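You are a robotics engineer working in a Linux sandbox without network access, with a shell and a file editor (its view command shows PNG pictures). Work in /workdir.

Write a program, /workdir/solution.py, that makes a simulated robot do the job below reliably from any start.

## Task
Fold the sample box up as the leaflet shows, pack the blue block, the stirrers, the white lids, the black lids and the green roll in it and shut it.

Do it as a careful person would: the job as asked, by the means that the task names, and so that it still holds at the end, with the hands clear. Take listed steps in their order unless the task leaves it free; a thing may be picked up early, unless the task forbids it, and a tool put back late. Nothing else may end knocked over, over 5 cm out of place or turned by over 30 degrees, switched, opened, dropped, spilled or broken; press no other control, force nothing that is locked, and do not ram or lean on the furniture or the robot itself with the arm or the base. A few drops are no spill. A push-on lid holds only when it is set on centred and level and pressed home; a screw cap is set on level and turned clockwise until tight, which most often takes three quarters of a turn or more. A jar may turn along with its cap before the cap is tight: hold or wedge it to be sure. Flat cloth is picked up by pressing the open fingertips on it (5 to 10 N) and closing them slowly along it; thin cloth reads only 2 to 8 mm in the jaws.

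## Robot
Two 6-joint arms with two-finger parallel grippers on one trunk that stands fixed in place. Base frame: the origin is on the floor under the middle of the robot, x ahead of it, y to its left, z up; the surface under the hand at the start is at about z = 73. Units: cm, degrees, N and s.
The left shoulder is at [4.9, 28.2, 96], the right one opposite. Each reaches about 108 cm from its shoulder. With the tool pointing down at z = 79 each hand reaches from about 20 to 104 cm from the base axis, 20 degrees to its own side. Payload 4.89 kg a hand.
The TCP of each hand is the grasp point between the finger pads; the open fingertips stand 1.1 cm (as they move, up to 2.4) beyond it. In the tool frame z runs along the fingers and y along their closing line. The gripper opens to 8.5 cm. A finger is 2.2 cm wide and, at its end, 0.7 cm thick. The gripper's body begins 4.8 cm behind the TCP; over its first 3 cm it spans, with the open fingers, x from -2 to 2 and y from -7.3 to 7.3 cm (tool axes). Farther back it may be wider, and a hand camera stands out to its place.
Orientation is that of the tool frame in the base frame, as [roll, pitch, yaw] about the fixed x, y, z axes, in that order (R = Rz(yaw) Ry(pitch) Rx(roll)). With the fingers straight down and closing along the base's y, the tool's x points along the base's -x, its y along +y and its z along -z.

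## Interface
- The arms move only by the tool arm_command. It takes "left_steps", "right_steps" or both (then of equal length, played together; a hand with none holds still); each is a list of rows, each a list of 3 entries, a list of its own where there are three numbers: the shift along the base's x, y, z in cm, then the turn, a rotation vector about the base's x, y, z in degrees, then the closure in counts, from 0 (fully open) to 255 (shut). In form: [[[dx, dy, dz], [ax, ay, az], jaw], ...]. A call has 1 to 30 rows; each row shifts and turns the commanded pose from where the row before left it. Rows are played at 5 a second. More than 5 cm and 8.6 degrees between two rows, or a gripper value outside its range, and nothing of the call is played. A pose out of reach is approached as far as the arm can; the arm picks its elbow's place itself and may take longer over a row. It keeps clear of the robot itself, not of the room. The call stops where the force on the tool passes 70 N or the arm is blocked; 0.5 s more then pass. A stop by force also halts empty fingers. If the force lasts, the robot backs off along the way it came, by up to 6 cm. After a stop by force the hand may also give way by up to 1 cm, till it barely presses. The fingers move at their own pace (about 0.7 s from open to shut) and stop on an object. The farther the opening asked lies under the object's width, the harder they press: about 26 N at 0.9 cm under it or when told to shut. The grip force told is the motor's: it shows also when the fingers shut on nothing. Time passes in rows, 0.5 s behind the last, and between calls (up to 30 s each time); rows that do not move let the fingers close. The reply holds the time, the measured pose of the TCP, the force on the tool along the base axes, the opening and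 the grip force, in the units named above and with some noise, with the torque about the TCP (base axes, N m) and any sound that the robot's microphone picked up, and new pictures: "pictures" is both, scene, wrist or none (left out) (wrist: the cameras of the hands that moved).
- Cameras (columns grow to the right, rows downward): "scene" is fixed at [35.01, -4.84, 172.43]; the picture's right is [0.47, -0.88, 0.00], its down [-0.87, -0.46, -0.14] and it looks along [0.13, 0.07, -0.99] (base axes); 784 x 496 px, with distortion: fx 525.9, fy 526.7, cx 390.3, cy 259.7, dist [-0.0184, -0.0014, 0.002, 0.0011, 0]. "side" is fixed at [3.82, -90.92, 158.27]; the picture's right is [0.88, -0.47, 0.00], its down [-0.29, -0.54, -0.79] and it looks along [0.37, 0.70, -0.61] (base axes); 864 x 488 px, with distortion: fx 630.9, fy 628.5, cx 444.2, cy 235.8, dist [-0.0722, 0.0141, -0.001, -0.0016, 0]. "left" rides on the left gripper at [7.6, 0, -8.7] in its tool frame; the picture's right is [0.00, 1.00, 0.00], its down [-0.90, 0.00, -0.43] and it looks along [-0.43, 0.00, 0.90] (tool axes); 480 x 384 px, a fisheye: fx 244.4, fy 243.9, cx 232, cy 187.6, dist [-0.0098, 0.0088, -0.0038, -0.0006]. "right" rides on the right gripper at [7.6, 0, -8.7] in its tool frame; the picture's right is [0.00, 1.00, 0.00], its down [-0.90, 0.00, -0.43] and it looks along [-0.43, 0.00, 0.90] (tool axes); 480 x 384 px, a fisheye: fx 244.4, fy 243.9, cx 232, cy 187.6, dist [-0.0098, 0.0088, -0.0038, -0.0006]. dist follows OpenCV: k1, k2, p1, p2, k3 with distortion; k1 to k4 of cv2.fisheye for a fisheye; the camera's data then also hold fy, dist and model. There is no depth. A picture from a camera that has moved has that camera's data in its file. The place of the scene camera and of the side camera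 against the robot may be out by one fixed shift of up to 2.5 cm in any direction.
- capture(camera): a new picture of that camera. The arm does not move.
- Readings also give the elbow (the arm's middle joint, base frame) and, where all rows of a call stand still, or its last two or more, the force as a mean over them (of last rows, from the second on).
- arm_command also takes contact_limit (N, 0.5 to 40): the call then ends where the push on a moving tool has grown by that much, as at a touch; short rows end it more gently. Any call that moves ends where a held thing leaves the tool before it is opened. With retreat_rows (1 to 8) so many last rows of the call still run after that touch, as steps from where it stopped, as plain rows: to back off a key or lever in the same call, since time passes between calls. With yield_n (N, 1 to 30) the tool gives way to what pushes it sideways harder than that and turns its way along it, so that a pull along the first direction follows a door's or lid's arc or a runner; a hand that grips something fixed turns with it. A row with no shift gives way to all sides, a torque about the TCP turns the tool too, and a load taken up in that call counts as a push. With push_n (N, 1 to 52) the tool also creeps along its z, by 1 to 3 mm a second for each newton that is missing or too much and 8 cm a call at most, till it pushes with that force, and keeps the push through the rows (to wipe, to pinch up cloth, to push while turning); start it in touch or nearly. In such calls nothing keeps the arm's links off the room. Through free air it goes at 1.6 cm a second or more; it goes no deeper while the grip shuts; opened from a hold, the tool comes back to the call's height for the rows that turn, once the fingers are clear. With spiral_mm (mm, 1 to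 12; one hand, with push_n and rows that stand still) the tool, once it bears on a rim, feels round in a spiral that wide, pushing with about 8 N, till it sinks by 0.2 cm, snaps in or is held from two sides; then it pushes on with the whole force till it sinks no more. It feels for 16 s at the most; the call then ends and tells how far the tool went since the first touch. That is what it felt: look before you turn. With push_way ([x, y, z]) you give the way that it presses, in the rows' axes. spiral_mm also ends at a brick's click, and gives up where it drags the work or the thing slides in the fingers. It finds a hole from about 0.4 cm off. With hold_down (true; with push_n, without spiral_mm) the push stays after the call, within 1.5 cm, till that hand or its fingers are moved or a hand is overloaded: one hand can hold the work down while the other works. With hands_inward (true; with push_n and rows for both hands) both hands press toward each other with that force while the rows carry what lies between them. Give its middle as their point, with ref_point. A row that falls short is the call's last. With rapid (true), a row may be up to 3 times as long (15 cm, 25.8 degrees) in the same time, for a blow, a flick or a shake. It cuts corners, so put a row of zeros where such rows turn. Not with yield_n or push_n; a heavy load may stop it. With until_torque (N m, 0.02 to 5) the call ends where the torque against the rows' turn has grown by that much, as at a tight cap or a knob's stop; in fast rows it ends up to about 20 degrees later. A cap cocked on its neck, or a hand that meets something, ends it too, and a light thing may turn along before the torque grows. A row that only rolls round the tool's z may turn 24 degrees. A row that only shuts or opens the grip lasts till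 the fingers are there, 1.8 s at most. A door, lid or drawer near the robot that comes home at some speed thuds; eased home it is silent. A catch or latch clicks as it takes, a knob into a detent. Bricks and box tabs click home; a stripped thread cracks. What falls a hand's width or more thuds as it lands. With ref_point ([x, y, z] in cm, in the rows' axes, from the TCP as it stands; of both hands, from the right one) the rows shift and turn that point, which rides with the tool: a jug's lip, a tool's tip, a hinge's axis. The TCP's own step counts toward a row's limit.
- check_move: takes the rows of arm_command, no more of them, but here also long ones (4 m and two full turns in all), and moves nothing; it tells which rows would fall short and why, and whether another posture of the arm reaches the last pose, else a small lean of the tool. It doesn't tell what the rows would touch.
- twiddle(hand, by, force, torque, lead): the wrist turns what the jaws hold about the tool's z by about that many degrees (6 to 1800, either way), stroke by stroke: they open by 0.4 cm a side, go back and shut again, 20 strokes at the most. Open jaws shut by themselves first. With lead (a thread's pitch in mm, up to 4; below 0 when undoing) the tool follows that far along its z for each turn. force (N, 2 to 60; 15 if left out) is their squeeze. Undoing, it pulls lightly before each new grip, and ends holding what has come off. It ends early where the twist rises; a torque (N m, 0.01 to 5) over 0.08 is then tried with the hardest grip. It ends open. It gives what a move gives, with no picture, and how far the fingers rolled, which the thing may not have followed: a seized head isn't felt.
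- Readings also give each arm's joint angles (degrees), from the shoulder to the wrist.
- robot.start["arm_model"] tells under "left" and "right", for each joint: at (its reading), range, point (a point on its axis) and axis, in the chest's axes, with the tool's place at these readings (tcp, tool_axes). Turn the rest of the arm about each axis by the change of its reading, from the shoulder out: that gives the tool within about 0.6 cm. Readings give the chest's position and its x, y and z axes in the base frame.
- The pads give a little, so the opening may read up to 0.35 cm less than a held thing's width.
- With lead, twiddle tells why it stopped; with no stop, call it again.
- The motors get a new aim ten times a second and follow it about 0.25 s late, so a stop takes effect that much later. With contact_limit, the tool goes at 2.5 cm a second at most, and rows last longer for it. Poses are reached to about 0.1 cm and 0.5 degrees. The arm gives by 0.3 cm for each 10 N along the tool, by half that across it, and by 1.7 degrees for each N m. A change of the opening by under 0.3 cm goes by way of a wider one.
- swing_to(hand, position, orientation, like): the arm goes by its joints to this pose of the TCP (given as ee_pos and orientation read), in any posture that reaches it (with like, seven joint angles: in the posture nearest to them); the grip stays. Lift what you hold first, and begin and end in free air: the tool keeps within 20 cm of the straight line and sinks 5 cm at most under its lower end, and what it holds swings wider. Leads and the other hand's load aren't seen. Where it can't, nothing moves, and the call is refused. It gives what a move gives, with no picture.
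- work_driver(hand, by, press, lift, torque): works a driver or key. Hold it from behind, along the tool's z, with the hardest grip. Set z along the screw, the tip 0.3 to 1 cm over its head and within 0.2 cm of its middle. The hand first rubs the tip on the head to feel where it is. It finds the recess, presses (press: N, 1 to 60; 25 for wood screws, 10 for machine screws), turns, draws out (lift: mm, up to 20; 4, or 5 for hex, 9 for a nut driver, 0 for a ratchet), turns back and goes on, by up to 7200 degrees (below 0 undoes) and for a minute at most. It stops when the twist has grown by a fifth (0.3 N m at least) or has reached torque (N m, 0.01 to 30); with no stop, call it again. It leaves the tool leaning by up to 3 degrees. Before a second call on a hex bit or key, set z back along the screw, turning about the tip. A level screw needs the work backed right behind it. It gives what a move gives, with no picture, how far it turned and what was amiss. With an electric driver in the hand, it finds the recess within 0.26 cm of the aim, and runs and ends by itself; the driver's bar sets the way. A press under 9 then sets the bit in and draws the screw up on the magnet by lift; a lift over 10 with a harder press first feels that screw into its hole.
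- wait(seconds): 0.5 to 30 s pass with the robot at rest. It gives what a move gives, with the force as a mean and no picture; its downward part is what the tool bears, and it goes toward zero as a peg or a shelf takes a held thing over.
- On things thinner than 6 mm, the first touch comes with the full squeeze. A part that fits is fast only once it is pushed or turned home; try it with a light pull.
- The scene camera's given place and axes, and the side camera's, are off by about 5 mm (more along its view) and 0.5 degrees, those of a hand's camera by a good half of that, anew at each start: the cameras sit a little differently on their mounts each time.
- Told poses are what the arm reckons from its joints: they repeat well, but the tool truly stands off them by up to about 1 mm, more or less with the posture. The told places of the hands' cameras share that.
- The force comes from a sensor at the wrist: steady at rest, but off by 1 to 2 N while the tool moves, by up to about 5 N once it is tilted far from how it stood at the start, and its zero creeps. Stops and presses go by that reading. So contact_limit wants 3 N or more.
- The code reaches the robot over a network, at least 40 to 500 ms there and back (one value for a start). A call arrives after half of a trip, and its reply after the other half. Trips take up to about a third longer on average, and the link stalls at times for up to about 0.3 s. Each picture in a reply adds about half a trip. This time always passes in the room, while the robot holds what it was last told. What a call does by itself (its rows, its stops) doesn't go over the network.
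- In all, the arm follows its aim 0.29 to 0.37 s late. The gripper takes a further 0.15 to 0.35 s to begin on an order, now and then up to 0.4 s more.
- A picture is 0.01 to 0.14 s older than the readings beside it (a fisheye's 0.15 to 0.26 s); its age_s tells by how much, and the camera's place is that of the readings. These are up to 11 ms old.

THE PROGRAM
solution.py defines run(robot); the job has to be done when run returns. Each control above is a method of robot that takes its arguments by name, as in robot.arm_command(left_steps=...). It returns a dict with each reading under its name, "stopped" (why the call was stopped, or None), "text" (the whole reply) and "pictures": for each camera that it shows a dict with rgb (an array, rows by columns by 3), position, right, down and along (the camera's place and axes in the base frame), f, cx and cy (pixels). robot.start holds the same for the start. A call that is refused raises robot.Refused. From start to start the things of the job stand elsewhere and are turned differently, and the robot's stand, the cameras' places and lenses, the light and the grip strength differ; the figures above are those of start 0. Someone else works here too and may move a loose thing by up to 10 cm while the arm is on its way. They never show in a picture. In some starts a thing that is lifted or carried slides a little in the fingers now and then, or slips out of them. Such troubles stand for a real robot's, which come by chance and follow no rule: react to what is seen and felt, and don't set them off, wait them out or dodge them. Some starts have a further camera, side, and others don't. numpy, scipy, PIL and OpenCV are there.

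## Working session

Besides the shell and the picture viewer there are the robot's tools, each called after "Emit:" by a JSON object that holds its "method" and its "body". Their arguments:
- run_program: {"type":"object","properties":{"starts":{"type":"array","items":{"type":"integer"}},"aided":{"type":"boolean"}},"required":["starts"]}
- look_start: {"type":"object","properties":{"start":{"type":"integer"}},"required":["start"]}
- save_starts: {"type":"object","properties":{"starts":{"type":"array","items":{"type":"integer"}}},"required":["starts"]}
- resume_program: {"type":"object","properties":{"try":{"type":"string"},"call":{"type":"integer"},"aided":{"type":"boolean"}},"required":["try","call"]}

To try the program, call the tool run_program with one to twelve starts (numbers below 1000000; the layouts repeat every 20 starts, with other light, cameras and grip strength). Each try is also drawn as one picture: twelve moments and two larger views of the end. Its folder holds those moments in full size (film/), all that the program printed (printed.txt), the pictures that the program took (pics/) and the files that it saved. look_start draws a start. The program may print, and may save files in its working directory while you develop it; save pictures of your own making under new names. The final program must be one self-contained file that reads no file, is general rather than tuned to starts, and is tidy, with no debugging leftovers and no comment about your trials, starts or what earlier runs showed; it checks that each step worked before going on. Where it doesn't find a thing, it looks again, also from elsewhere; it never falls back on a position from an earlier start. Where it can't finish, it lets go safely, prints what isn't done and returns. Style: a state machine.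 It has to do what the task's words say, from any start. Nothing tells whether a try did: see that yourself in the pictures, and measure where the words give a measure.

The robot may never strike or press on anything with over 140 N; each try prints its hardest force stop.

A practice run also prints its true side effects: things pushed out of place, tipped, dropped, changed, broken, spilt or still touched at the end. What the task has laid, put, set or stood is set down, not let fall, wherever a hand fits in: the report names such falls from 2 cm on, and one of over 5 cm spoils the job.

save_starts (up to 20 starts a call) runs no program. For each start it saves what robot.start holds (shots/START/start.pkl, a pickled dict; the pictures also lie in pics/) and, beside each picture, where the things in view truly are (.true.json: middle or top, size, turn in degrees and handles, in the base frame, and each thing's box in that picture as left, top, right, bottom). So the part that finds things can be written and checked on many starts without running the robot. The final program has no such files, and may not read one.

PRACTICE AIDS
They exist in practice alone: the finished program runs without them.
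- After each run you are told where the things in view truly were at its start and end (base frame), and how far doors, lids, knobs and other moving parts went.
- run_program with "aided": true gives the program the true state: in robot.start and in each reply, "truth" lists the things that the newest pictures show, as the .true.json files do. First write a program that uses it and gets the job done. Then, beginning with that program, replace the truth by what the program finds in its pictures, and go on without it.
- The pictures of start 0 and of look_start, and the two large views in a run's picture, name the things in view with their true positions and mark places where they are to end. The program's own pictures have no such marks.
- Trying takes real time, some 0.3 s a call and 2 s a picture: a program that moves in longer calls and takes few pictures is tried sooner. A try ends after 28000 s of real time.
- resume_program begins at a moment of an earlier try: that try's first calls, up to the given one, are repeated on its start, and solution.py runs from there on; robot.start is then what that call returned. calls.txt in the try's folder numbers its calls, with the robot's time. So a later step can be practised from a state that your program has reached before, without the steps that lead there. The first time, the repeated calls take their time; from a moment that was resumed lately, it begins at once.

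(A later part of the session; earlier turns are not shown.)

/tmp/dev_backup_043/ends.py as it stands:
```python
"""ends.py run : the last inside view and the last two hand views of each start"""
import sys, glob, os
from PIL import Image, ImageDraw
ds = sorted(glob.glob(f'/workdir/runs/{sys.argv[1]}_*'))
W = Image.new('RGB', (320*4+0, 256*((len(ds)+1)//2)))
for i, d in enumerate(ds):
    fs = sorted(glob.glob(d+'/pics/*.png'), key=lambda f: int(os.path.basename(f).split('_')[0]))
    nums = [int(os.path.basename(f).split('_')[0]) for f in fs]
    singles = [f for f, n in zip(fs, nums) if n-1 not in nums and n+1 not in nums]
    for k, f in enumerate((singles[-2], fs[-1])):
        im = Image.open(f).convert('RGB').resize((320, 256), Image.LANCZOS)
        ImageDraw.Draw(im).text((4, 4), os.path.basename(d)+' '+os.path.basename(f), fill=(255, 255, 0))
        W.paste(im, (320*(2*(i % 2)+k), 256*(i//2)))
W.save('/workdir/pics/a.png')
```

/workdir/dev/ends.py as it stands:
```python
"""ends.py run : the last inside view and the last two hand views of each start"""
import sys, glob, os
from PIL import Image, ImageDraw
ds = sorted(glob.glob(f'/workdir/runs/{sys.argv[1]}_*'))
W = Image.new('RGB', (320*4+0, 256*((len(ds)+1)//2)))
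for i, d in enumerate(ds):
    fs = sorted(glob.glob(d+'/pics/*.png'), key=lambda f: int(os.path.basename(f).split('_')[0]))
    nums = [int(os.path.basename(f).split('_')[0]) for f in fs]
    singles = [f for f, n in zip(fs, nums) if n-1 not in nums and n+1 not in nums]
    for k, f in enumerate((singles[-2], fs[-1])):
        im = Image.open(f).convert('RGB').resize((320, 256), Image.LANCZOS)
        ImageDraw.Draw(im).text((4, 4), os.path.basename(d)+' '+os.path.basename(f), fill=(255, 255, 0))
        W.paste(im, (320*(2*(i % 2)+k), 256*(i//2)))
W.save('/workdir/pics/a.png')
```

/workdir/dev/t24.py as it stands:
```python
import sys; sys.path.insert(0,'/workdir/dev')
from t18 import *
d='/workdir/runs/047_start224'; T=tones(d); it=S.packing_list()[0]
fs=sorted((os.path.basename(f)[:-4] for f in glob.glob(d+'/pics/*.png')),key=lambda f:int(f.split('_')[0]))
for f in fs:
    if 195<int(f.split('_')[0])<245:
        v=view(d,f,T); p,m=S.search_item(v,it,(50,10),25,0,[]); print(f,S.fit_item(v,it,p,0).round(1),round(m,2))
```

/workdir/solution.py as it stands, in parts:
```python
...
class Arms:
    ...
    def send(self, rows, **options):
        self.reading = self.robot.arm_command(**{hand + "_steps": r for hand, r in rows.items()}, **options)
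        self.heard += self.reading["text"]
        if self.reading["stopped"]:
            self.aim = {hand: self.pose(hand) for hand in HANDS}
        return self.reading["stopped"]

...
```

Emit:
{"method": "run_program", "body": {"starts": [222,223,225,226,228,229,230,231]}}

```text
start 222: the program ran to its end; ended at 739 s after 320 calls; force stops 0; side effects: none; picture: runs/048_start222/film.png
truly, at the start (base frame, cm): sample box middle [53.0, 3.1, 73.1], turned -95.0 degrees; blue block middle [71.4, 20.7, 73.8], turned -137.0 degrees; sample box inside top [53.1, 3.1, 73.3], turned -95.0 degrees; stirrers middle [43.7, -14.9, 73.8], turned 164.0 degrees; white lids middle [45.1, 23.0, 73.8], turned -102.0 degrees; black lids middle [52.4, -23.5, 73.8], turned -166.0 degrees; green roll middle [61.8, 19.2, 73.8], turned 27.0 degrees; folded blue t-shirt middle [58.1, 45.8, 75.9], turned -89.0 degrees; folded red t-shirt middle [58.8, 46.1, 73.9], turned -91.0 degrees; sample box right side middle [52.0, -8.9, 73.1], turned to 0.0 degrees (shut 90.0, open 0.0); sample box right back ear middle [61.9, -9.6, 73.1], turned to 0.0 degrees (shut 90.0, open 0.0); sample box left side middle [53.9, 15.1, 73.1], turned to 0.0 degrees (shut 90.0, open 0.0); sample box left front ear middle [43.7, 15.9, 73.1], turned to -0.0 degrees (shut 90.0, open 0.0); sample box right front ear middle [41.8, -8.0, 73.1], turned to -0.0 degrees (shut 90.0, open 0.0); rusty wheel middle [49.7, -34.5, 74.1], turned -90.0 degrees; sample box left back ear middle [63.9, 14.3, 73.1], turned to 0.0 degrees (shut 90.0, open 0.0)
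truly, at the end (base frame, cm): sample box middle [53.8, 2.8, 73.1], turned -96.0 degrees; blue block middle [51.8, 2.3, 74.1], turned -169.0 degrees; sample box inside top [54.0, 2.7, 73.3], turned -96.0 degrees; stirrers middle [52.9, 7.8, 74.1], turned -151.0 degrees; white lids middle [52.5, -2.8, 74.1], turned -162.0 degrees; black lids middle [58.1, 5.8, 74.1], turned 172.0 degrees; green roll middle [57.7, -1.2, 74.1], turned 45.0 degrees; sample box left lid wing middle [55.2, 11.8, 75.7], turned to 92.7 degrees (shut 90.0, open 0.0); sample box left side middle [54.8, 12.4, 75.5], turned to 89.8 degrees (shut 90.0, open 0.0); sample box left front ear middle [47.2, 10.2, 75.5], turned to 89.6 degrees (shut 90.0, open 0.0); sample box wall top middle [46.5, 3.5, 77.8], turned to 93.2 degrees (shut 90.0, open 0.0); sample box right side middle [52.8, -6.8, 75.5], turned to 89.7 degrees (shut 90.0, open 0.0); sample box right lid wing middle [53.4, -6.4, 75.7], turned to 90.2 degrees (shut 90.0, open 0.0); sample box lid middle [54.5, 2.7, 77.5], turned to 95.1 degrees (shut 90.0, open 0.0); sample box left back ear middle [61.9, 9.0, 75.5], turned to 89.4 degrees (shut 90.0, open 0.0); sample box inner wall middle [46.9, 3.5, 75.5], turned to 85.9 degrees (shut 90.0, open 0.0)
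truly, parts that move: sample box right side turns from 90 (shut) to 0 (open) degrees: 0 at the start, 0 to 151.7 on the way, 89.7 at the end; sample box right back ear turns from 90 (shut) to 0 (open) degrees: 0 at the start, -44.2 to 168.2 on the way, 89.4 at the end; sample box left side turns from 90 (shut) to 0 (open) degrees: 0 at the start, 0 to 151.9 on the way, 89.8 at the end; sample box left front ear turns from 90 (shut) to 0 (open) degrees: -0 at the start, -44.8 to 156.2 on the way, 89.6 at the end; sample box right front ear turns from 90 (shut) to 0 (open) degrees: -0 at the start, -44.2 to 156.5 on the way, 89.6 at the end; sample box left back ear turns from 90 (shut) to 0 (open) degrees: 0 at the start, -44.7 to 167.7 on the way, 89.4 at the end; sample box front wall turns from 90 (shut) to 0 (open) degrees: -0 at the start, -0 to 92.8 on the way, 89.4 at the end; sample box wall top turns from 90 (shut) to 0 (open) degrees: -0 at the start, -0 to 97.5 on the way, 93.2 at the end
The box is folded, packed and shut.

start 223: the program ran to its end; ended at 727 s after 310 calls; force stops 0; side effects: none; picture: runs/048_start223/film.png
truly, at the start (base frame, cm): sample box middle [46.7, -6.4, 73.1], turned -105.0 degrees; blue block middle [66.7, 8.3, 73.8], turned -51.0 degrees; sample box inside top [46.8, -6.4, 73.3], turned -105.0 degrees; stirrers middle [47.2, -36.1, 73.8], turned 150.0 degrees; white lids middle [32.8, 12.4, 73.8], turned 165.0 degrees; black lids middle [57.4, -34.9, 73.8], turned 96.0 degrees; green roll middle [42.9, 14.2, 73.8], turned -2.0 degrees; sample box right lid wing middle [62.9, -22.2, 73.1], turned to 0.0 degrees (shut 90.0, open 0.0); sample box left side middle [49.8, 5.2, 73.1],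 turned to 0.0 degrees (shut 90.0, open 0.0); sample box left back ear middle [59.4, 2.6, 73.1], turned to 0.0 degrees (shut 90.0, open 0.0); leaflet middle [88.5, -12.1, 86.3], turned -91.0 degrees; leaflet middle [73.6, -61.5, 86.3], turned -90.0 degrees; sample box lid flap middle [74.2, -13.9, 73.1], turned to 0.0 degrees (shut 90.0, open 0.0); sample box left front ear middle [39.9, 7.9, 73.1], turned to -0.0 degrees (shut 90.0, open 0.0); sample box right back ear middle [53.1, -20.6, 73.1], turned to 0.0 degrees (shut 90.0, open 0.0); sample box lid middle [65.5, -11.5, 73.1], turned to 0.0 degrees (shut 90.0, open 0.0)
truly, at the end (base frame, cm): sample box middle [44.2, -5.5, 73.1], turned -104.0 degrees; blue block middle [42.1, -5.6, 74.1], turned 3.0 degrees; sample box inside top [44.3, -5.6, 73.3], turned -104.0 degrees; stirrers middle [43.9, -0.4, 74.1], turned -159.0 degrees; white lids middle [42.2, -10.9, 74.1], turned 111.0 degrees; black lids middle [48.8, -3.2, 74.1], turned 68.0 degrees; green roll middle [47.6, -9.7, 74.1], turned 36.0 degrees; sample box right back ear middle [49.6, -14.1, 75.5], turned to 89.4 degrees (shut 90.0, open 0.0); sample box right lid wing middle [42.4, -14.6, 75.7], turned to 90.3 degrees (shut 90.0, open 0.0); sample box lid middle [44.9, -5.7, 77.5], turned to 95.1 degrees (shut 90.0, open 0.0); sample box right side middle [41.8, -14.9, 75.5], turned to 89.7 degrees (shut 90.0, open 0.0); sample box back wall middle [51.7, -7.4, 75.5], turned to 87.5 degrees (shut 90.0, open 0.0); sample box left side middle [46.5, 3.8, 75.5], turned to 90.5 degrees (shut 90.0, open 0.0); sample box left lid wing middle [46.8, 3.2, 75.7], turned to 91.7 degrees (shut 90.0, open 0.0); sample box wall top middle [37.0, -3.7,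 77.8], turned to 92.4 degrees (shut 90.0, open 0.0); folded blue t-shirt middle [48.0, 35.8, 75.9], turned -89.0 degrees
truly, parts that move: sample box right lid wing turns from 90 (shut) to 0 (open) degrees: 0 at the start, 0 to 171.6 on the way, 90.3 at the end; sample box left side turns from 90 (shut) to 0 (open) degrees: 0 at the start, 0 to 153.8 on the way, 90.5 at the end; sample box left back ear turns from 90 (shut) to 0 (open) degrees: 0 at the start, -51 to 170 on the way, 89.4 at the end; sample box lid flap turns from 90 (shut) to 0 (open) degrees: 0 at the start, 0 to 135.5 on the way, 84.5 at the end; sample box left front ear turns from 90 (shut) to 0 (open) degrees: -0 at the start, -51 to 158.2 on the way, 89.6 at the end; sample box right back ear turns from 90 (shut) to 0 (open) degrees: 0 at the start, -61 to 168.7 on the way, 89.4 at the end; sample box lid turns from 90 (shut) to 0 (open) degrees: 0 at the start, -2.4 to 95.2 on the way, 95.1 at the end; sample box right side turns from 90 (shut) to 0 (open) degrees: 0 at the start, 0 to 156.7 on the way, 89.7 at the end
The box is folded, packed and shut.

start 225: the program ran to its end; ended at 643 s after 295 calls; force stops 0; side effects: none; picture: runs/048_start225/film.png
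truly, at the start (base frame, cm): sample box middle [55.7, 3.4, 73.1], turned -77.0 degrees; blue block middle [71.6, 27.1, 73.8], turned 0.0 degrees; sample box inside top [55.9, 3.4, 73.3], turned -77.0 degrees; stirrers middle [47.8, -21.6, 73.8], turned 160.0 degrees; white lids middle [38.4, 21.1, 73.8], turned 91.0 degrees; black lids middle [72.6, -16.2, 73.8], turned -63.0 degrees; green roll middle [59.5, 25.5, 73.8], turned 111.0 degrees; folded blue t-shirt middle [58.1, 50.8, 75.9], turned -89.0 degrees; folded red t-shirt middle [58.8, 51.1, 73.9], turned -91.0 degrees; brass thumb nut middle [57.7, -40.7, 79.9], turned -90.0 degrees; rusty wheel middle [49.7, -29.5, 74.1], turned -90.0 degrees; yellow bridge middle [57.7, -46.5, 78.6], turned -90.0 degrees; sample box right side middle [58.3, -8.4, 73.1], turned to 0.0 degrees (shut 90.0, open 0.0); new wheel middle [57.7, -46.5, 76.9], turned -90.0 degrees; sample box right front ear middle [48.3, -10.6, 73.1], turned to -0.0 degrees (shut 90.0, open 0.0); sample box left lid wing middle [72.7, 18.4, 73.1], turned to 0.0 degrees (shut 90.0, open 0.0)
truly, at the end (base frame, cm): sample box middle [52.9, 3.6, 73.1], turned -75.0 degrees; blue block middle [50.9, 2.5, 74.1], turned 31.0 degrees; sample box inside top [53.0, 3.7, 73.3], turned -75.0 degrees; stirrers middle [50.1, 8.2, 74.1], turned -130.0 degrees; white lids middle [53.4, -2.0, 74.1], turned 52.0 degrees; black lids middle [55.5, 7.9, 74.1], turned -79.0 degrees; green roll middle [57.7, 1.5, 74.1], turned 132.0 degrees; sample box left lid wing middle [50.9, 12.6, 76.0], turned to 89.8 degrees (shut 90.0, open 0.0); sample box left side middle [50.4, 13.0, 75.5], turned to 89.7 degrees (shut 90.0, open 0.0); sample box lid middle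 [53.5, 3.8, 77.8], turned to 93.2 degrees (shut 90.0, open 0.0); sample box left back ear middle [58.2, 12.3, 75.5], turned to 89.8 degrees (shut 90.0, open 0.0); sample box left front ear middle [44.0, 8.3, 75.5], turned to 89.6 degrees (shut 90.0, open 0.0); sample box wall top middle [45.7, 1.8, 77.8], turned to 93.5 degrees (shut 90.0, open 0.0); sample box right lid wing middle [55.6, -5.1, 76.0], turned to 91.8 degrees (shut 90.0, open 0.0); rusty wheel middle [49.7, -29.5, 74.1], turned -90.0 degrees; sample box right side middle [55.3, -5.7, 75.5], turned to 90.1 degrees (shut 90.0, open 0.0)
truly, parts that move: sample box right side turns from 90 (shut) to 0 (open) degrees: 0 at the start, 0 to 152.8 on the way, 90.1 at the end; sample box right front ear turns from 90 (shut) to 0 (open) degrees: -0 at the start, -47.7 to 154.9 on the way, 89.6 at the end; sample box left lid wing turns from 90 (shut) to 0 (open) degrees: 0 at the start, 0 to 169.8 on the way, 89.8 at the end; sample box left side turns from 90 (shut) to 0 (open) degrees: 0 at the start, 0 to 154 on the way, 89.7 at the end; sample box left front ear turns from 90 (shut) to 0 (open) degrees: -0 at the start, -52 to 156.2 on the way, 89.6 at the end; sample box left back ear turns from 90 (shut) to 0 (open) degrees: 0 at the start, -51.9 to 169.5 on the way, 89.8 at the end; sample box front wall turns from 90 (shut) to 0 (open) degrees: -0 at the start, -0 to 92.8 on the way, 89.4 at the end; sample box wall top turns from 90 (shut) to 0 (open) degrees: -0 at the start, -0 to 97.1 on the way, 93.5 at the end
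The box is folded, packed and shut.

start 226: the program ran to its end; ended at 670 s after 296 calls; force stops 0; side effects: none; picture: runs/048_start226/film.png
truly, at the start (base frame, cm): sample box middle [54.2, -3.7, 73.1], turned -84.0 degrees; blue block middle [72.3, 19.2, 73.8], turned -20.0 degrees; sample box inside top [54.3, -3.7, 73.3], turned -84.0 degrees; stirrers middle [44.6, -25.2, 73.8], turned 100.0 degrees; white lids middle [41.2, 22.1, 73.8], turned -164.0 degrees; black lids middle [59.3, -25.9, 73.8], turned -64.0 degrees; green roll middle [58.3, 17.4, 73.8], turned 78.0 degrees; brass thumb nut middle [57.7, -45.7, 79.9], turned -90.0 degrees; leaflet middle [83.6, -51.5, 86.3], turned -90.0 degrees; yellow bridge middle [57.7, -51.5, 78.6], turned -90.0 degrees; folded blue t-shirt middle [58.0, 45.8, 75.9], turned -89.0 degrees; new wheel middle [57.7, -51.5, 76.9], turned -90.0 degrees; rusty wheel middle [49.7, -34.5, 74.1], turned -90.0 degrees; brass thumb nut middle [57.7, -57.3, 79.9], turned -90.0 degrees; folded red t-shirt middle [58.7, 46.1, 73.9], turned -91.0 degrees; sample box right back ear middle [65.4, -14.6, 73.1], turned to 0.0 degrees (shut 90.0, open 0.0)
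truly, at the end (base frame, cm): sample box middle [53.5, -4.0, 73.1], turned -87.0 degrees; blue block middle [51.4, -4.6, 74.1], turned 19.0 degrees; sample box inside top [53.7, -4.0, 73.3], turned -87.0 degrees; stirrers middle [51.7, 0.9, 74.1], turned -143.0 degrees; white lids middle [52.9, -9.8, 74.1], turned 145.0 degrees; black lids middle [57.1, -0.5, 74.1], turned -77.0 degrees; green roll middle [57.9, -7.1, 74.1], turned 103.0 degrees; sample box right lid wing middle [54.4, -13.1, 75.8], turned to 90.2 degrees (shut 90.0, open 0.0); sample box right side middle [54.0, -13.6, 75.5], turned to 89.6 degrees (shut 90.0, open 0.0); sample box right front ear middle [46.5, -11.1, 75.5], turned to 89.6 degrees (shut 90.0, open 0.0); sample box wall top middle [46.2, -4.3, 77.8], turned to 93.2 degrees (shut 90.0, open 0.0); sample box lid middle [54.2, -3.9, 77.6], turned to 94.8 degrees (shut 90.0, open 0.0); sample box left side middle [53.1, 5.7, 75.5], turned to 90.2 degrees (shut 90.0, open 0.0); sample box left lid wing middle [53.6, 5.2, 75.8], turned to 92.0 degrees (shut 90.0, open 0.0); sample box right back ear middle [61.2, -10.6, 75.5], turned to 89.5 degrees (shut 90.0, open 0.0); sample box inner wall middle [46.6, -4.3, 75.5], turned to 85.9 degrees (shut 90.0, open 0.0)
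truly, parts that move: sample box right back ear turns from 90 (shut) to 0 (open) degrees: 0 at the start, -55 to 168.7 on the way, 89.5 at the end; sample box right front ear turns from 90 (shut) to 0 (open) degrees: -0 at the start, -55 to 154.4 on the way, 89.6 at the end; sample box right side turns from 90 (shut) to 0 (open) degrees: 0 at the start, 0 to 154.9 on the way, 89.6 at the end; sample box left side turns from 90 (shut) to 0 (open) degrees: 0 at the start, 0 to 152.1 on the way, 90.2 at the end; sample box left front ear turns from 90 (shut) to 0 (open) degrees: -0 at the start, -45.7 to 155.9 on the way, 89.6 at the end; sample box front wall turns from 90 (shut) to 0 (open) degrees: -0 at the start, -0 to 92.6 on the way, 89.4 at the end; sample box left back ear turns from 90 (shut) to 0 (open) degrees: 0 at the start, -45.6 to 170.4 on the way, 89.4 at the end; sample box wall top turns from 90 (shut) to 0 (open) degrees: -0 at the start, -0 to 97.1 on the way, 93.2 at the end
The box is folded, packed and shut.

start 228: the program ran to its end; ended at 652 s after 301 calls; force stops 0; side effects: none; picture: runs/048_start228/film.png
truly, at the start (base frame, cm): sample box middle [42.2, 1.0, 73.1], turned -90.0 degrees; blue block middle [54.2, 20.9, 73.8], turned 31.0 degrees; sample box inside top [42.4, 1.0, 73.3], turned -90.0 degrees; stirrers middle [53.8, -25.6, 73.8], turned -140.0 degrees; white lids middle [33.4, 20.3, 73.8], turned -160.0 degrees; black lids middle [37.3, -22.3, 73.8], turned -55.0 degrees; green roll middle [44.7, 21.7, 73.8], turned -155.0 degrees; sample box right back ear middle [52.3, -11.0, 73.1], turned to 0.0 degrees (shut 90.0, open 0.0); sample box right lid wing middle [62.1, -9.9, 73.1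], turned to 0.0 degrees (shut 90.0, open 0.0); sample box right side middle [42.3, -11.0, 73.1], turned to 0.0 degrees (shut 90.0, open 0.0); folded blue t-shirt middle [48.1, 45.8, 75.9], turned -89.0 degrees; sample box back wall middle [52.3, 1.0, 73.1], turned to -0.0 degrees (shut 90.0, open 0.0); sample box left back ear middle [52.2, 13.0, 73.1], turned to 0.0 degrees (shut 90.0, open 0.0); sample box lid middle [61.8, 1.1, 73.1], turned to 0.0 degrees (shut 90.0, open 0.0); sample box left lid wing middle [62.0, 12.1, 73.1], turned to 0.0 degrees (shut 90.0, open 0.0); folded red t-shirt middle [48.8, 46.1, 73.9], turned -91.0 degrees
truly, at the end (base frame, cm): sample box middle [42.7, 0.7, 73.1], turned -93.0 degrees; blue block middle [40.7, 0.1, 74.1], turned 14.0 degrees; sample box inside top [42.8, 0.7, 73.3], turned -93.0 degrees; stirrers middle [41.3, 5.5, 74.1], turned -147.0 degrees; white lids middle [41.7, -5.0, 74.1], turned 152.0 degrees; black lids middle [46.6, 4.0, 74.1], turned -93.0 degrees; green roll middle [46.9, -2.8, 74.1], turned -136.0 degrees; sample box left lid wing middle [43.6, 9.8, 75.9], turned to 92.3 degrees (shut 90.0, open 0.0); sample box left side middle [43.1, 10.4, 75.5], turned to 89.9 degrees (shut 90.0, open 0.0); sample box left back ear middle [50.3, 7.4, 75.5], turned to 89.4 degrees (shut 90.0, open 0.0); sample box right lid wing middle [42.7, -8.5, 75.9], turned to 89.1 degrees (shut 90.0, open 0.0); sample box right back ear middle [49.7, -6.6, 75.5], turned to 89.5 degrees (shut 90.0, open 0.0); sample box right side middle [42.2, -8.9, 75.5], turned to 89.5 degrees (shut 90.0, open 0.0); sample box lid middle [43.4, 0.7, 77.7], turned to 93.8 degrees (shut 90.0, open 0.0); sample box left front ear middle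 [35.7, 7.8, 75.5], turned to 89.6 degrees (shut 90.0, open 0.0); sample box back wall middle [50.4, 0.3, 75.5], turned to 87.4 degrees (shut 90.0, open 0.0)
truly, parts that move: sample box right back ear turns from 90 (shut) to 0 (open) degrees: 0 at the start, -63.2 to 167.8 on the way, 89.5 at the end; sample box right lid wing turns from 90 (shut) to 0 (open) degrees: 0 at the start, 0 to 172 on the way, 89.1 at the end; sample box right side turns from 90 (shut) to 0 (open) degrees: 0 at the start, 0 to 157.3 on the way, 89.5 at the end; sample box back wall turns from 90 (shut) to 0 (open) degrees: -0 at the start, -0 to 87.4 on the way, 87.4 at the end; sample box left back ear turns from 90 (shut) to 0 (open) degrees: 0 at the start, -59.3 to 167.5 on the way, 89.4 at the end; sample box lid turns from 90 (shut) to 0 (open) degrees: 0 at the start, -2.4 to 93.8 on the way, 93.8 at the end; sample box left lid wing turns from 90 (shut) to 0 (open) degrees: 0 at the start, 0 to 172 on the way, 92.3 at the end; sample box left side turns from 90 (shut) to 0 (open) degrees: 0 at the start, 0 to 156.1 on the way, 89.9 at the end
The box is folded, packed and shut.

start 229: the program ran to its end; ended at 739 s after 317 calls; force stops 0; side effects: none; picture: runs/048_start229/film.png
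truly, at the start (base frame, cm): sample box middle [51.5, -2.7, 73.1], turned -89.0 degrees; blue block middle [75.1, 20.0, 73.8], turned 71.0 degrees; sample box inside top [51.7, -2.7, 73.3], turned -89.0 degrees; stirrers middle [38.3, -24.1, 73.8], turned 81.0 degrees; white lids middle [39.4, 21.3, 73.8], turned 131.0 degrees; black lids middle [59.1, -23.5, 73.8], turned -46.0 degrees; green roll middle [63.7, 17.4, 73.8], turned 37.0 degrees; leaflet middle [78.6, -51.5, 86.3], turned -90.0 degrees; brass thumb nut middle [52.7, -45.7, 79.9], turned -90.0 degrees; yellow bridge middle [52.7, -51.5, 78.6], turned -90.0 degrees; new wheel middle [52.7, -51.5, 76.9], turned -90.0 degrees; brass thumb nut middle [52.7, -57.3, 79.9], turned -90.0 degrees; sample box right back ear middle [61.8, -14.5, 73.1], turned to 0.0 degrees (shut 90.0, open 0.0); sample box right lid wing middle [71.6, -13.2, 73.1], turned to 0.0 degrees (shut 90.0, open 0.0); rusty wheel middle [44.7, -34.5, 74.1], turned -90.0 degrees; sample box left side middle [51.2, 9.3, 73.1], turned to 0.0 degrees (shut 90.0, open 0.0)
truly, at the end (base frame, cm): sample box middle [48.4, -3.2, 73.1], turned -87.0 degrees; blue block middle [46.1, -3.8, 74.1], turned 19.0 degrees; sample box inside top [48.6, -3.2, 73.3], turned -87.0 degrees; stirrers middle [46.6, 1.6, 74.1], turned 37.0 degrees; white lids middle [48.0, -8.9, 74.1], turned 79.0 degrees; black lids middle [52.0, 0.0, 74.1], turned -58.0 degrees; green roll middle [52.8, -6.6, 74.1], turned 61.0 degrees; sample box right lid wing middle [49.3, -12.3, 75.9], turned to 89.9 degrees (shut 90.0, open 0.0); sample box right side middle [48.9, -12.8, 75.5], turned to 89.7 degrees (shut 90.0, open 0.0); sample box lid middle [49.2,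 -3.1, 77.7], turned to 93.6 degrees (shut 90.0, open 0.0); sample box right back ear middle [56.1, -9.8, 75.5], turned to 90.0 degrees (shut 90.0, open 0.0); sample box left lid wing middle [48.5, 6.0, 75.9], turned to 91.5 degrees (shut 90.0, open 0.0); sample box right front ear middle [41.4, -10.2, 75.5], turned to 89.6 degrees (shut 90.0, open 0.0); sample box left side middle [48.0, 6.5, 75.5], turned to 89.9 degrees (shut 90.0, open 0.0); sample box wall top middle [41.1, -3.5, 77.8], turned to 93.3 degrees (shut 90.0, open 0.0); sample box left back ear middle [55.4, 4.2, 75.5], turned to 89.8 degrees (shut 90.0, open 0.0)
truly, parts that move: sample box right back ear turns from 90 (shut) to 0 (open) degrees: 0 at the start, -49.6 to 168.7 on the way, 90 at the end; sample box right lid wing turns from 90 (shut) to 0 (open) degrees: 0 at the start, -1 to 169.4 on the way, 89.9 at the end; sample box left side turns from 90 (shut) to 0 (open) degrees: 0 at the start, 0 to 155.5 on the way, 89.9 at the end; sample box right side turns from 90 (shut) to 0 (open) degrees: 0 at the start, 0 to 153.2 on the way, 89.7 at the end; sample box right front ear turns from 90 (shut) to 0 (open) degrees: -0 at the start, -49.6 to 156.3 on the way, 89.6 at the end; sample box left front ear turns from 90 (shut) to 0 (open) degrees: -0 at the start, -57.1 to 156.8 on the way, 89.6 at the end; sample box left back ear turns from 90 (shut) to 0 (open) degrees: 0 at the start, -57.1 to 167.8 on the way, 89.8 at the end; sample box front wall turns from 90 (shut) to 0 (open) degrees: -0 at the start, -0 to 92.7 on the way, 89.4 at the end
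PACK: the hand has no hold on the blue block
CHECK_PACK: no blue block at the right place in the box
The box is folded, packed and shut.

start 230: the program ran to its end; ended at 613 s after 295 calls; force stops 0; side effects: none; picture: runs/048_start230/film.png
truly, at the start (base frame, cm): sample box middle [39.3, 6.0, 73.1], turned -89.0 degrees; blue block middle [64.2, 25.5, 73.8], turned -12.0 degrees; sample box inside top [39.4, 6.0, 73.3], turned -89.0 degrees; stirrers middle [30.4, -18.4, 73.8], turned 114.0 degrees; white lids middle [27.5, 26.4, 73.8], turned -149.0 degrees; black lids middle [43.6, -17.6, 73.8], turned 4.0 degrees; green roll middle [37.5, 26.8, 73.8], turned -75.0 degrees; folded blue t-shirt middle [43.1, 50.8, 75.9], turned -89.0 degrees; sample box right lid wing middle [59.2, -4.7, 73.1], turned to 0.0 degrees (shut 90.0, open 0.0); folded red t-shirt middle [43.8, 51.1, 73.9], turned -91.0 degrees; sample box right back ear middle [49.4, -5.8, 73.1], turned to 0.0 degrees (shut 90.0, open 0.0); sample box lid middle [58.8, 6.3, 73.1], turned to 0.0 degrees (shut 90.0, open 0.0); sample box right side middle [39.4, -6.0, 73.1], turned to 0.0 degrees (shut 90.0, open 0.0); sample box back wall middle [49.3, 6.2, 73.1], turned to -0.0 degrees (shut 90.0, open 0.0); sample box lid flap middle [67.8, 6.4, 73.1], turned to 0.0 degrees (shut 90.0, open 0.0); leaflet middle [83.0, 7.5, 86.3], turned -88.0 degrees
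truly, at the end (base frame, cm): sample box middle [38.3, 6.6, 73.1], turned -91.0 degrees; blue block middle [36.2, 6.1, 74.1], turned 16.0 degrees; sample box inside top [38.4, 6.6, 73.3], turned -91.0 degrees; stirrers middle [36.8, 11.5, 74.1], turned -146.0 degrees; white lids middle [37.3, 1.0, 74.1], turned 141.0 degrees; black lids middle [42.3, 10.0, 74.1], turned -27.0 degrees; green roll middle [42.3, 3.3, 74.1], turned -70.0 degrees; sample box left back ear middle [45.7, 13.5, 75.5], turned to 89.4 degrees (shut 90.0, open 0.0); sample box left lid wing middle [38.8, 15.7, 76.0], turned to 90.2 degrees (shut 90.0, open 0.0); sample box lid middle [39.0, 6.5, 77.8], turned to 93.3 degrees (shut 90.0, open 0.0); sample box left side middle [38.4, 16.2, 75.5], turned to 89.7 degrees (shut 90.0, open 0.0); sample box back wall middle [46.0, 6.4, 75.5], turned to 87.3 degrees (shut 90.0, open 0.0); brass thumb nut middle [42.7, -40.7, 79.9], turned -90.0 degrees; sample box right back ear middle [45.5, -0.6, 75.5], turned to 89.4 degrees (shut 90.0, open 0.0); sample box wall top middle [30.9, 6.7, 77.8], turned to 93.1 degrees (shut 90.0, open 0.0); sample box right lid wing middle [38.5, -2.6, 76.0], turned to 91.3 degrees (shut 90.0, open 0.0)
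truly, parts that move: sample box right lid wing turns from 90 (shut) to 0 (open) degrees: 0 at the start, 0 to 171.3 on the way, 91.3 at the end; sample box right back ear turns from 90 (shut) to 0 (open) degrees: 0 at the start, -57.6 to 167.4 on the way, 89.4 at the end; sample box lid turns from 90 (shut) to 0 (open) degrees: 0 at the start, -2.6 to 93.3 on the way, 93.3 at the end; sample box right side turns from 90 (shut) to 0 (open) degrees: 0 at the start, 0 to 155.6 on the way, 89.6 at the end; sample box back wall turns from 90 (shut) to 0 (open) degrees: -0 at the start, -0.2 to 87.3 on the way, 87.3 at the end; sample box lid flap turns from 90 (shut) to 0 (open) degrees: 0 at the start, 0 to 141 on the way, 86.4 at the end; sample box left back ear turns from 90 (shut) to 0 (open) degrees: 0 at the start, -55.9 to 168.1 on the way, 89.4 at the end; sample box left lid wing turns from 90 (shut) to 0 (open) degrees: 0 at the start, 0 to 171.1 on the way, 90.2 at the end
The box is folded, packed and shut.

start 231: the program ran to its end; ended at 633 s after 287 calls; force stops 0; side effects: none; picture: runs/048_start231/film.png
truly, at the start (base frame, cm): sample box middle [45.7, 3.5, 73.1], turned -90.0 degrees; blue block middle [68.2, 27.1, 73.8], turned 58.0 degrees; sample box inside top [45.8, 3.4, 73.3], turned -90.0 degrees; stirrers middle [38.3, -22.3, 73.8], turned -73.0 degrees; white lids middle [52.6, 24.3, 73.8], turned -61.0 degrees; black lids middle [52.7, -20.1, 73.8], turned 14.0 degrees; green roll middle [35.2, 27.0, 73.8], turned 152.0 degrees; sample box right lid wing middle [65.4, -7.6, 73.1], turned to 0.0 degrees (shut 90.0, open 0.0); sample box right back ear middle [55.6, -8.6, 73.1], turned to 0.0 degrees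 (shut 90.0, open 0.0); sample box lid middle [65.2, 3.3, 73.1], turned to -0.0 degrees (shut 90.0, open 0.0); sample box lid flap middle [74.3, 3.3, 73.1], turned to 0.0 degrees (shut 90.0, open 0.0); sample box back wall middle [55.7, 3.4, 73.1], turned to -0.0 degrees (shut 90.0, open 0.0); sample box right side middle [45.6, -8.6, 73.1], turned to 0.0 degrees (shut 90.0, open 0.0); sample box left back ear middle [55.7, 15.4, 73.1], turned to 0.0 degrees (shut 90.0, open 0.0); sample box left side middle [45.7, 15.5, 73.1], turned to 0.0 degrees (shut 90.0, open 0.0); leaflet middle [93.0, 3.1, 86.3], turned -93.0 degrees
truly, at the end (base frame, cm): sample box middle [46.6, 3.6, 73.1], turned -92.0 degrees; blue block middle [44.3, 3.3, 74.1], turned 15.0 degrees; sample box inside top [46.7, 3.6, 73.3], turned -92.0 degrees; stirrers middle [45.5, 8.9, 74.1], turned 32.0 degrees; white lids middle [45.6, -2.0, 74.1], turned -132.0 degrees; green roll middle [50.6, 0.1, 74.1], turned 156.0 degrees; sample box left lid wing middle [47.4, 12.8, 75.9], turned to 90.1 degrees (shut 90.0, open 0.0); sample box left side middle [46.9, 13.3, 75.5], turned to 89.7 degrees (shut 90.0, open 0.0); sample box left back ear middle [54.2, 10.4, 75.5], turned to 89.4 degrees (shut 90.0, open 0.0); sample box lid middle [47.3, 3.6, 77.7], turned to 93.8 degrees (shut 90.0, open 0.0); sample box right lid wing middle [46.6, -5.5, 75.9], turned to 91.6 degrees (shut 90.0, open 0.0); sample box left front ear middle [39.5, 10.7, 75.5], turned to 89.6 degrees (shut 90.0, open 0.0); sample box right side middle [46.2, -6.0, 75.5], turned to 90.3 degrees (shut 90.0, open 0.0); sample box wall top middle [39.2, 3.9, 77.8], turned to 93.5 degrees (shut 90.0, open 0.0); brass thumb nut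 middle [52.7, -40.7, 79.9], turned -90.0 degrees; rusty wheel middle [44.7, -29.5, 74.1], turned -90.0 degrees
truly, parts that move: sample box right lid wing turns from 90 (shut) to 0 (open) degrees: 0 at the start, 0 to 170.8 on the way, 91.6 at the end; sample box right back ear turns from 90 (shut) to 0 (open) degrees: 0 at the start, -46.5 to 168.3 on the way, 89.4 at the end; sample box lid turns from 90 (shut) to 0 (open) degrees: -0 at the start, -2.3 to 93.8 on the way, 93.8 at the end; sample box lid flap turns from 90 (shut) to 0 (open) degrees: 0 at the start, 0 to 138.8 on the way, 85.8 at the end; sample box back wall turns from 90 (shut) to 0 (open) degrees: -0 at the start, -0 to 82.2 on the way, 10.5 at the end; sample box right side turns from 90 (shut) to 0 (open) degrees: 0 at the start, 0 to 152.4 on the way, 90.3 at the end; sample box left back ear turns from 90 (shut) to 0 (open) degrees: 0 at the start, -52.9 to 170.2 on the way, 89.4 at the end; sample box left side turns from 90 (shut) to 0 (open) degrees: 0 at the start, 0 to 154.3 on the way, 89.7 at the end
The box is folded, packed and shut.
```

```bash
cd /workdir; cmp solution.py runs/048_start231/solution.py && cmp solution.py runs/047_start212/solution.py && echo same; python3 dev/ends.py 048; python3 - <<'E'
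from PIL import Image
im=Image.open('/workdir/pics/a.png'); im.resize((im.width*3//4,im.height*3//4),Image.LANCZOS).save('/workdir/pics/a.png')
E
sed -e 's/047_start224/048_start229/; s/(50,10),25/(58,8),25/; s/195<int(f.split(._.)\[0\])<245/195<int(f.split("_")[0])<246 and "left" in f/' dev/t24.py > dev/t25.py; python3 dev/t25.py; sed -n 204,226p runs/048_start229/calls.txt | sed 's/arm_command/mv/' | tr '\n' ';'; echo; cat runs/04[78]_*/printed.txt | sort | uniq -c
```

```text
same
197_left [75.6 20.2 71.6] 0.97
202_left [  74.8   20.1 -110.6] 1.0
215_left [52.7 14.6 20.4] 1.0
219_left [52.6 14.7 20.2] 1.0
223_left [52.3 15.3 19.9] 1.0
227_left [52.3 14.8 20.8] 1.0
241_left [46.  -4.2 19.3] 1.0
245_left [45.9 -3.5 19.7] 1.0
204 483.5 s mv;205 487.9 s mv;206 488.2 s capture;207 492.3 s mv;208 492.6 s check_move;209 495.4 s mv;210 495.7 s capture;211 496.2 s check_move;212 498.4 s mv;213 500.3 s mv;214 502.3 s mv;215 503.6 s mv;216 505.2 s mv;217 507.3 s mv;218 508.7 s mv;219 511.7 s mv;220 515.0 s mv;221 517.8 s mv;222 521.1 s mv;223 521.4 s capture;224 521.8 s capture;225 524.3 s mv;226 528.7 s mv;
      1 CHECK_FOLD: the back wall rests at 0 degrees
      1 CHECK_FOLD: the back wall rests at 3 degrees
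      1 CHECK_FOLD: the back wall rests at 4 degrees
      2 CHECK_PACK: no blue block at the right place in the box
      2 PACK: the hand has no hold on the blue block
     20 The box is folded, packed and shut.
```

View /workdir/pics/a.png

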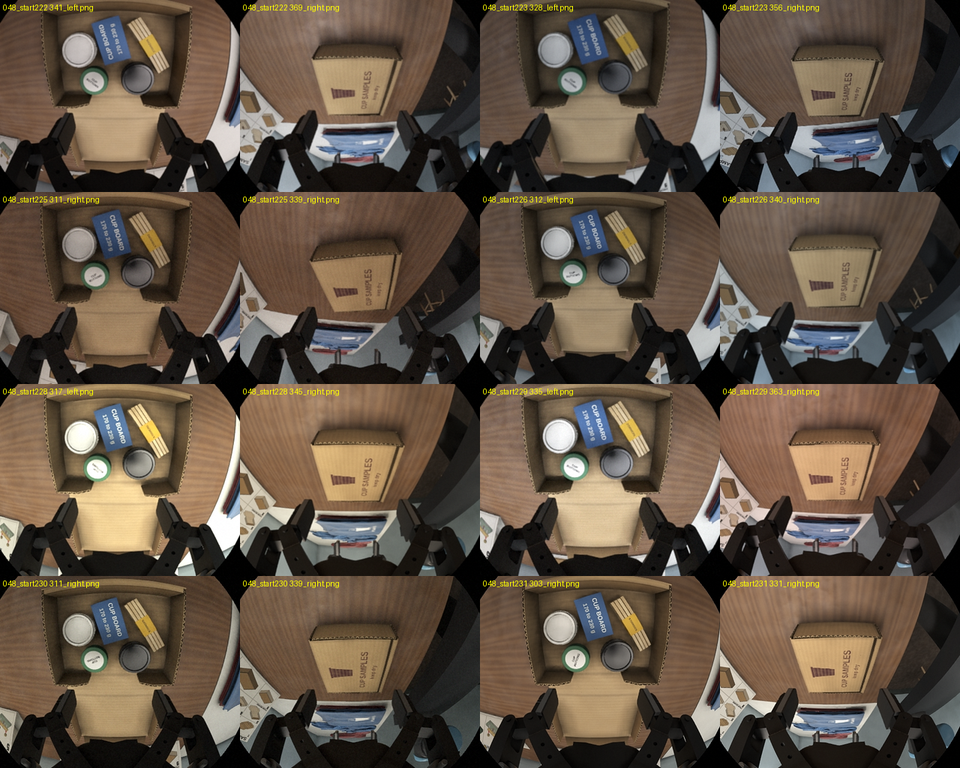

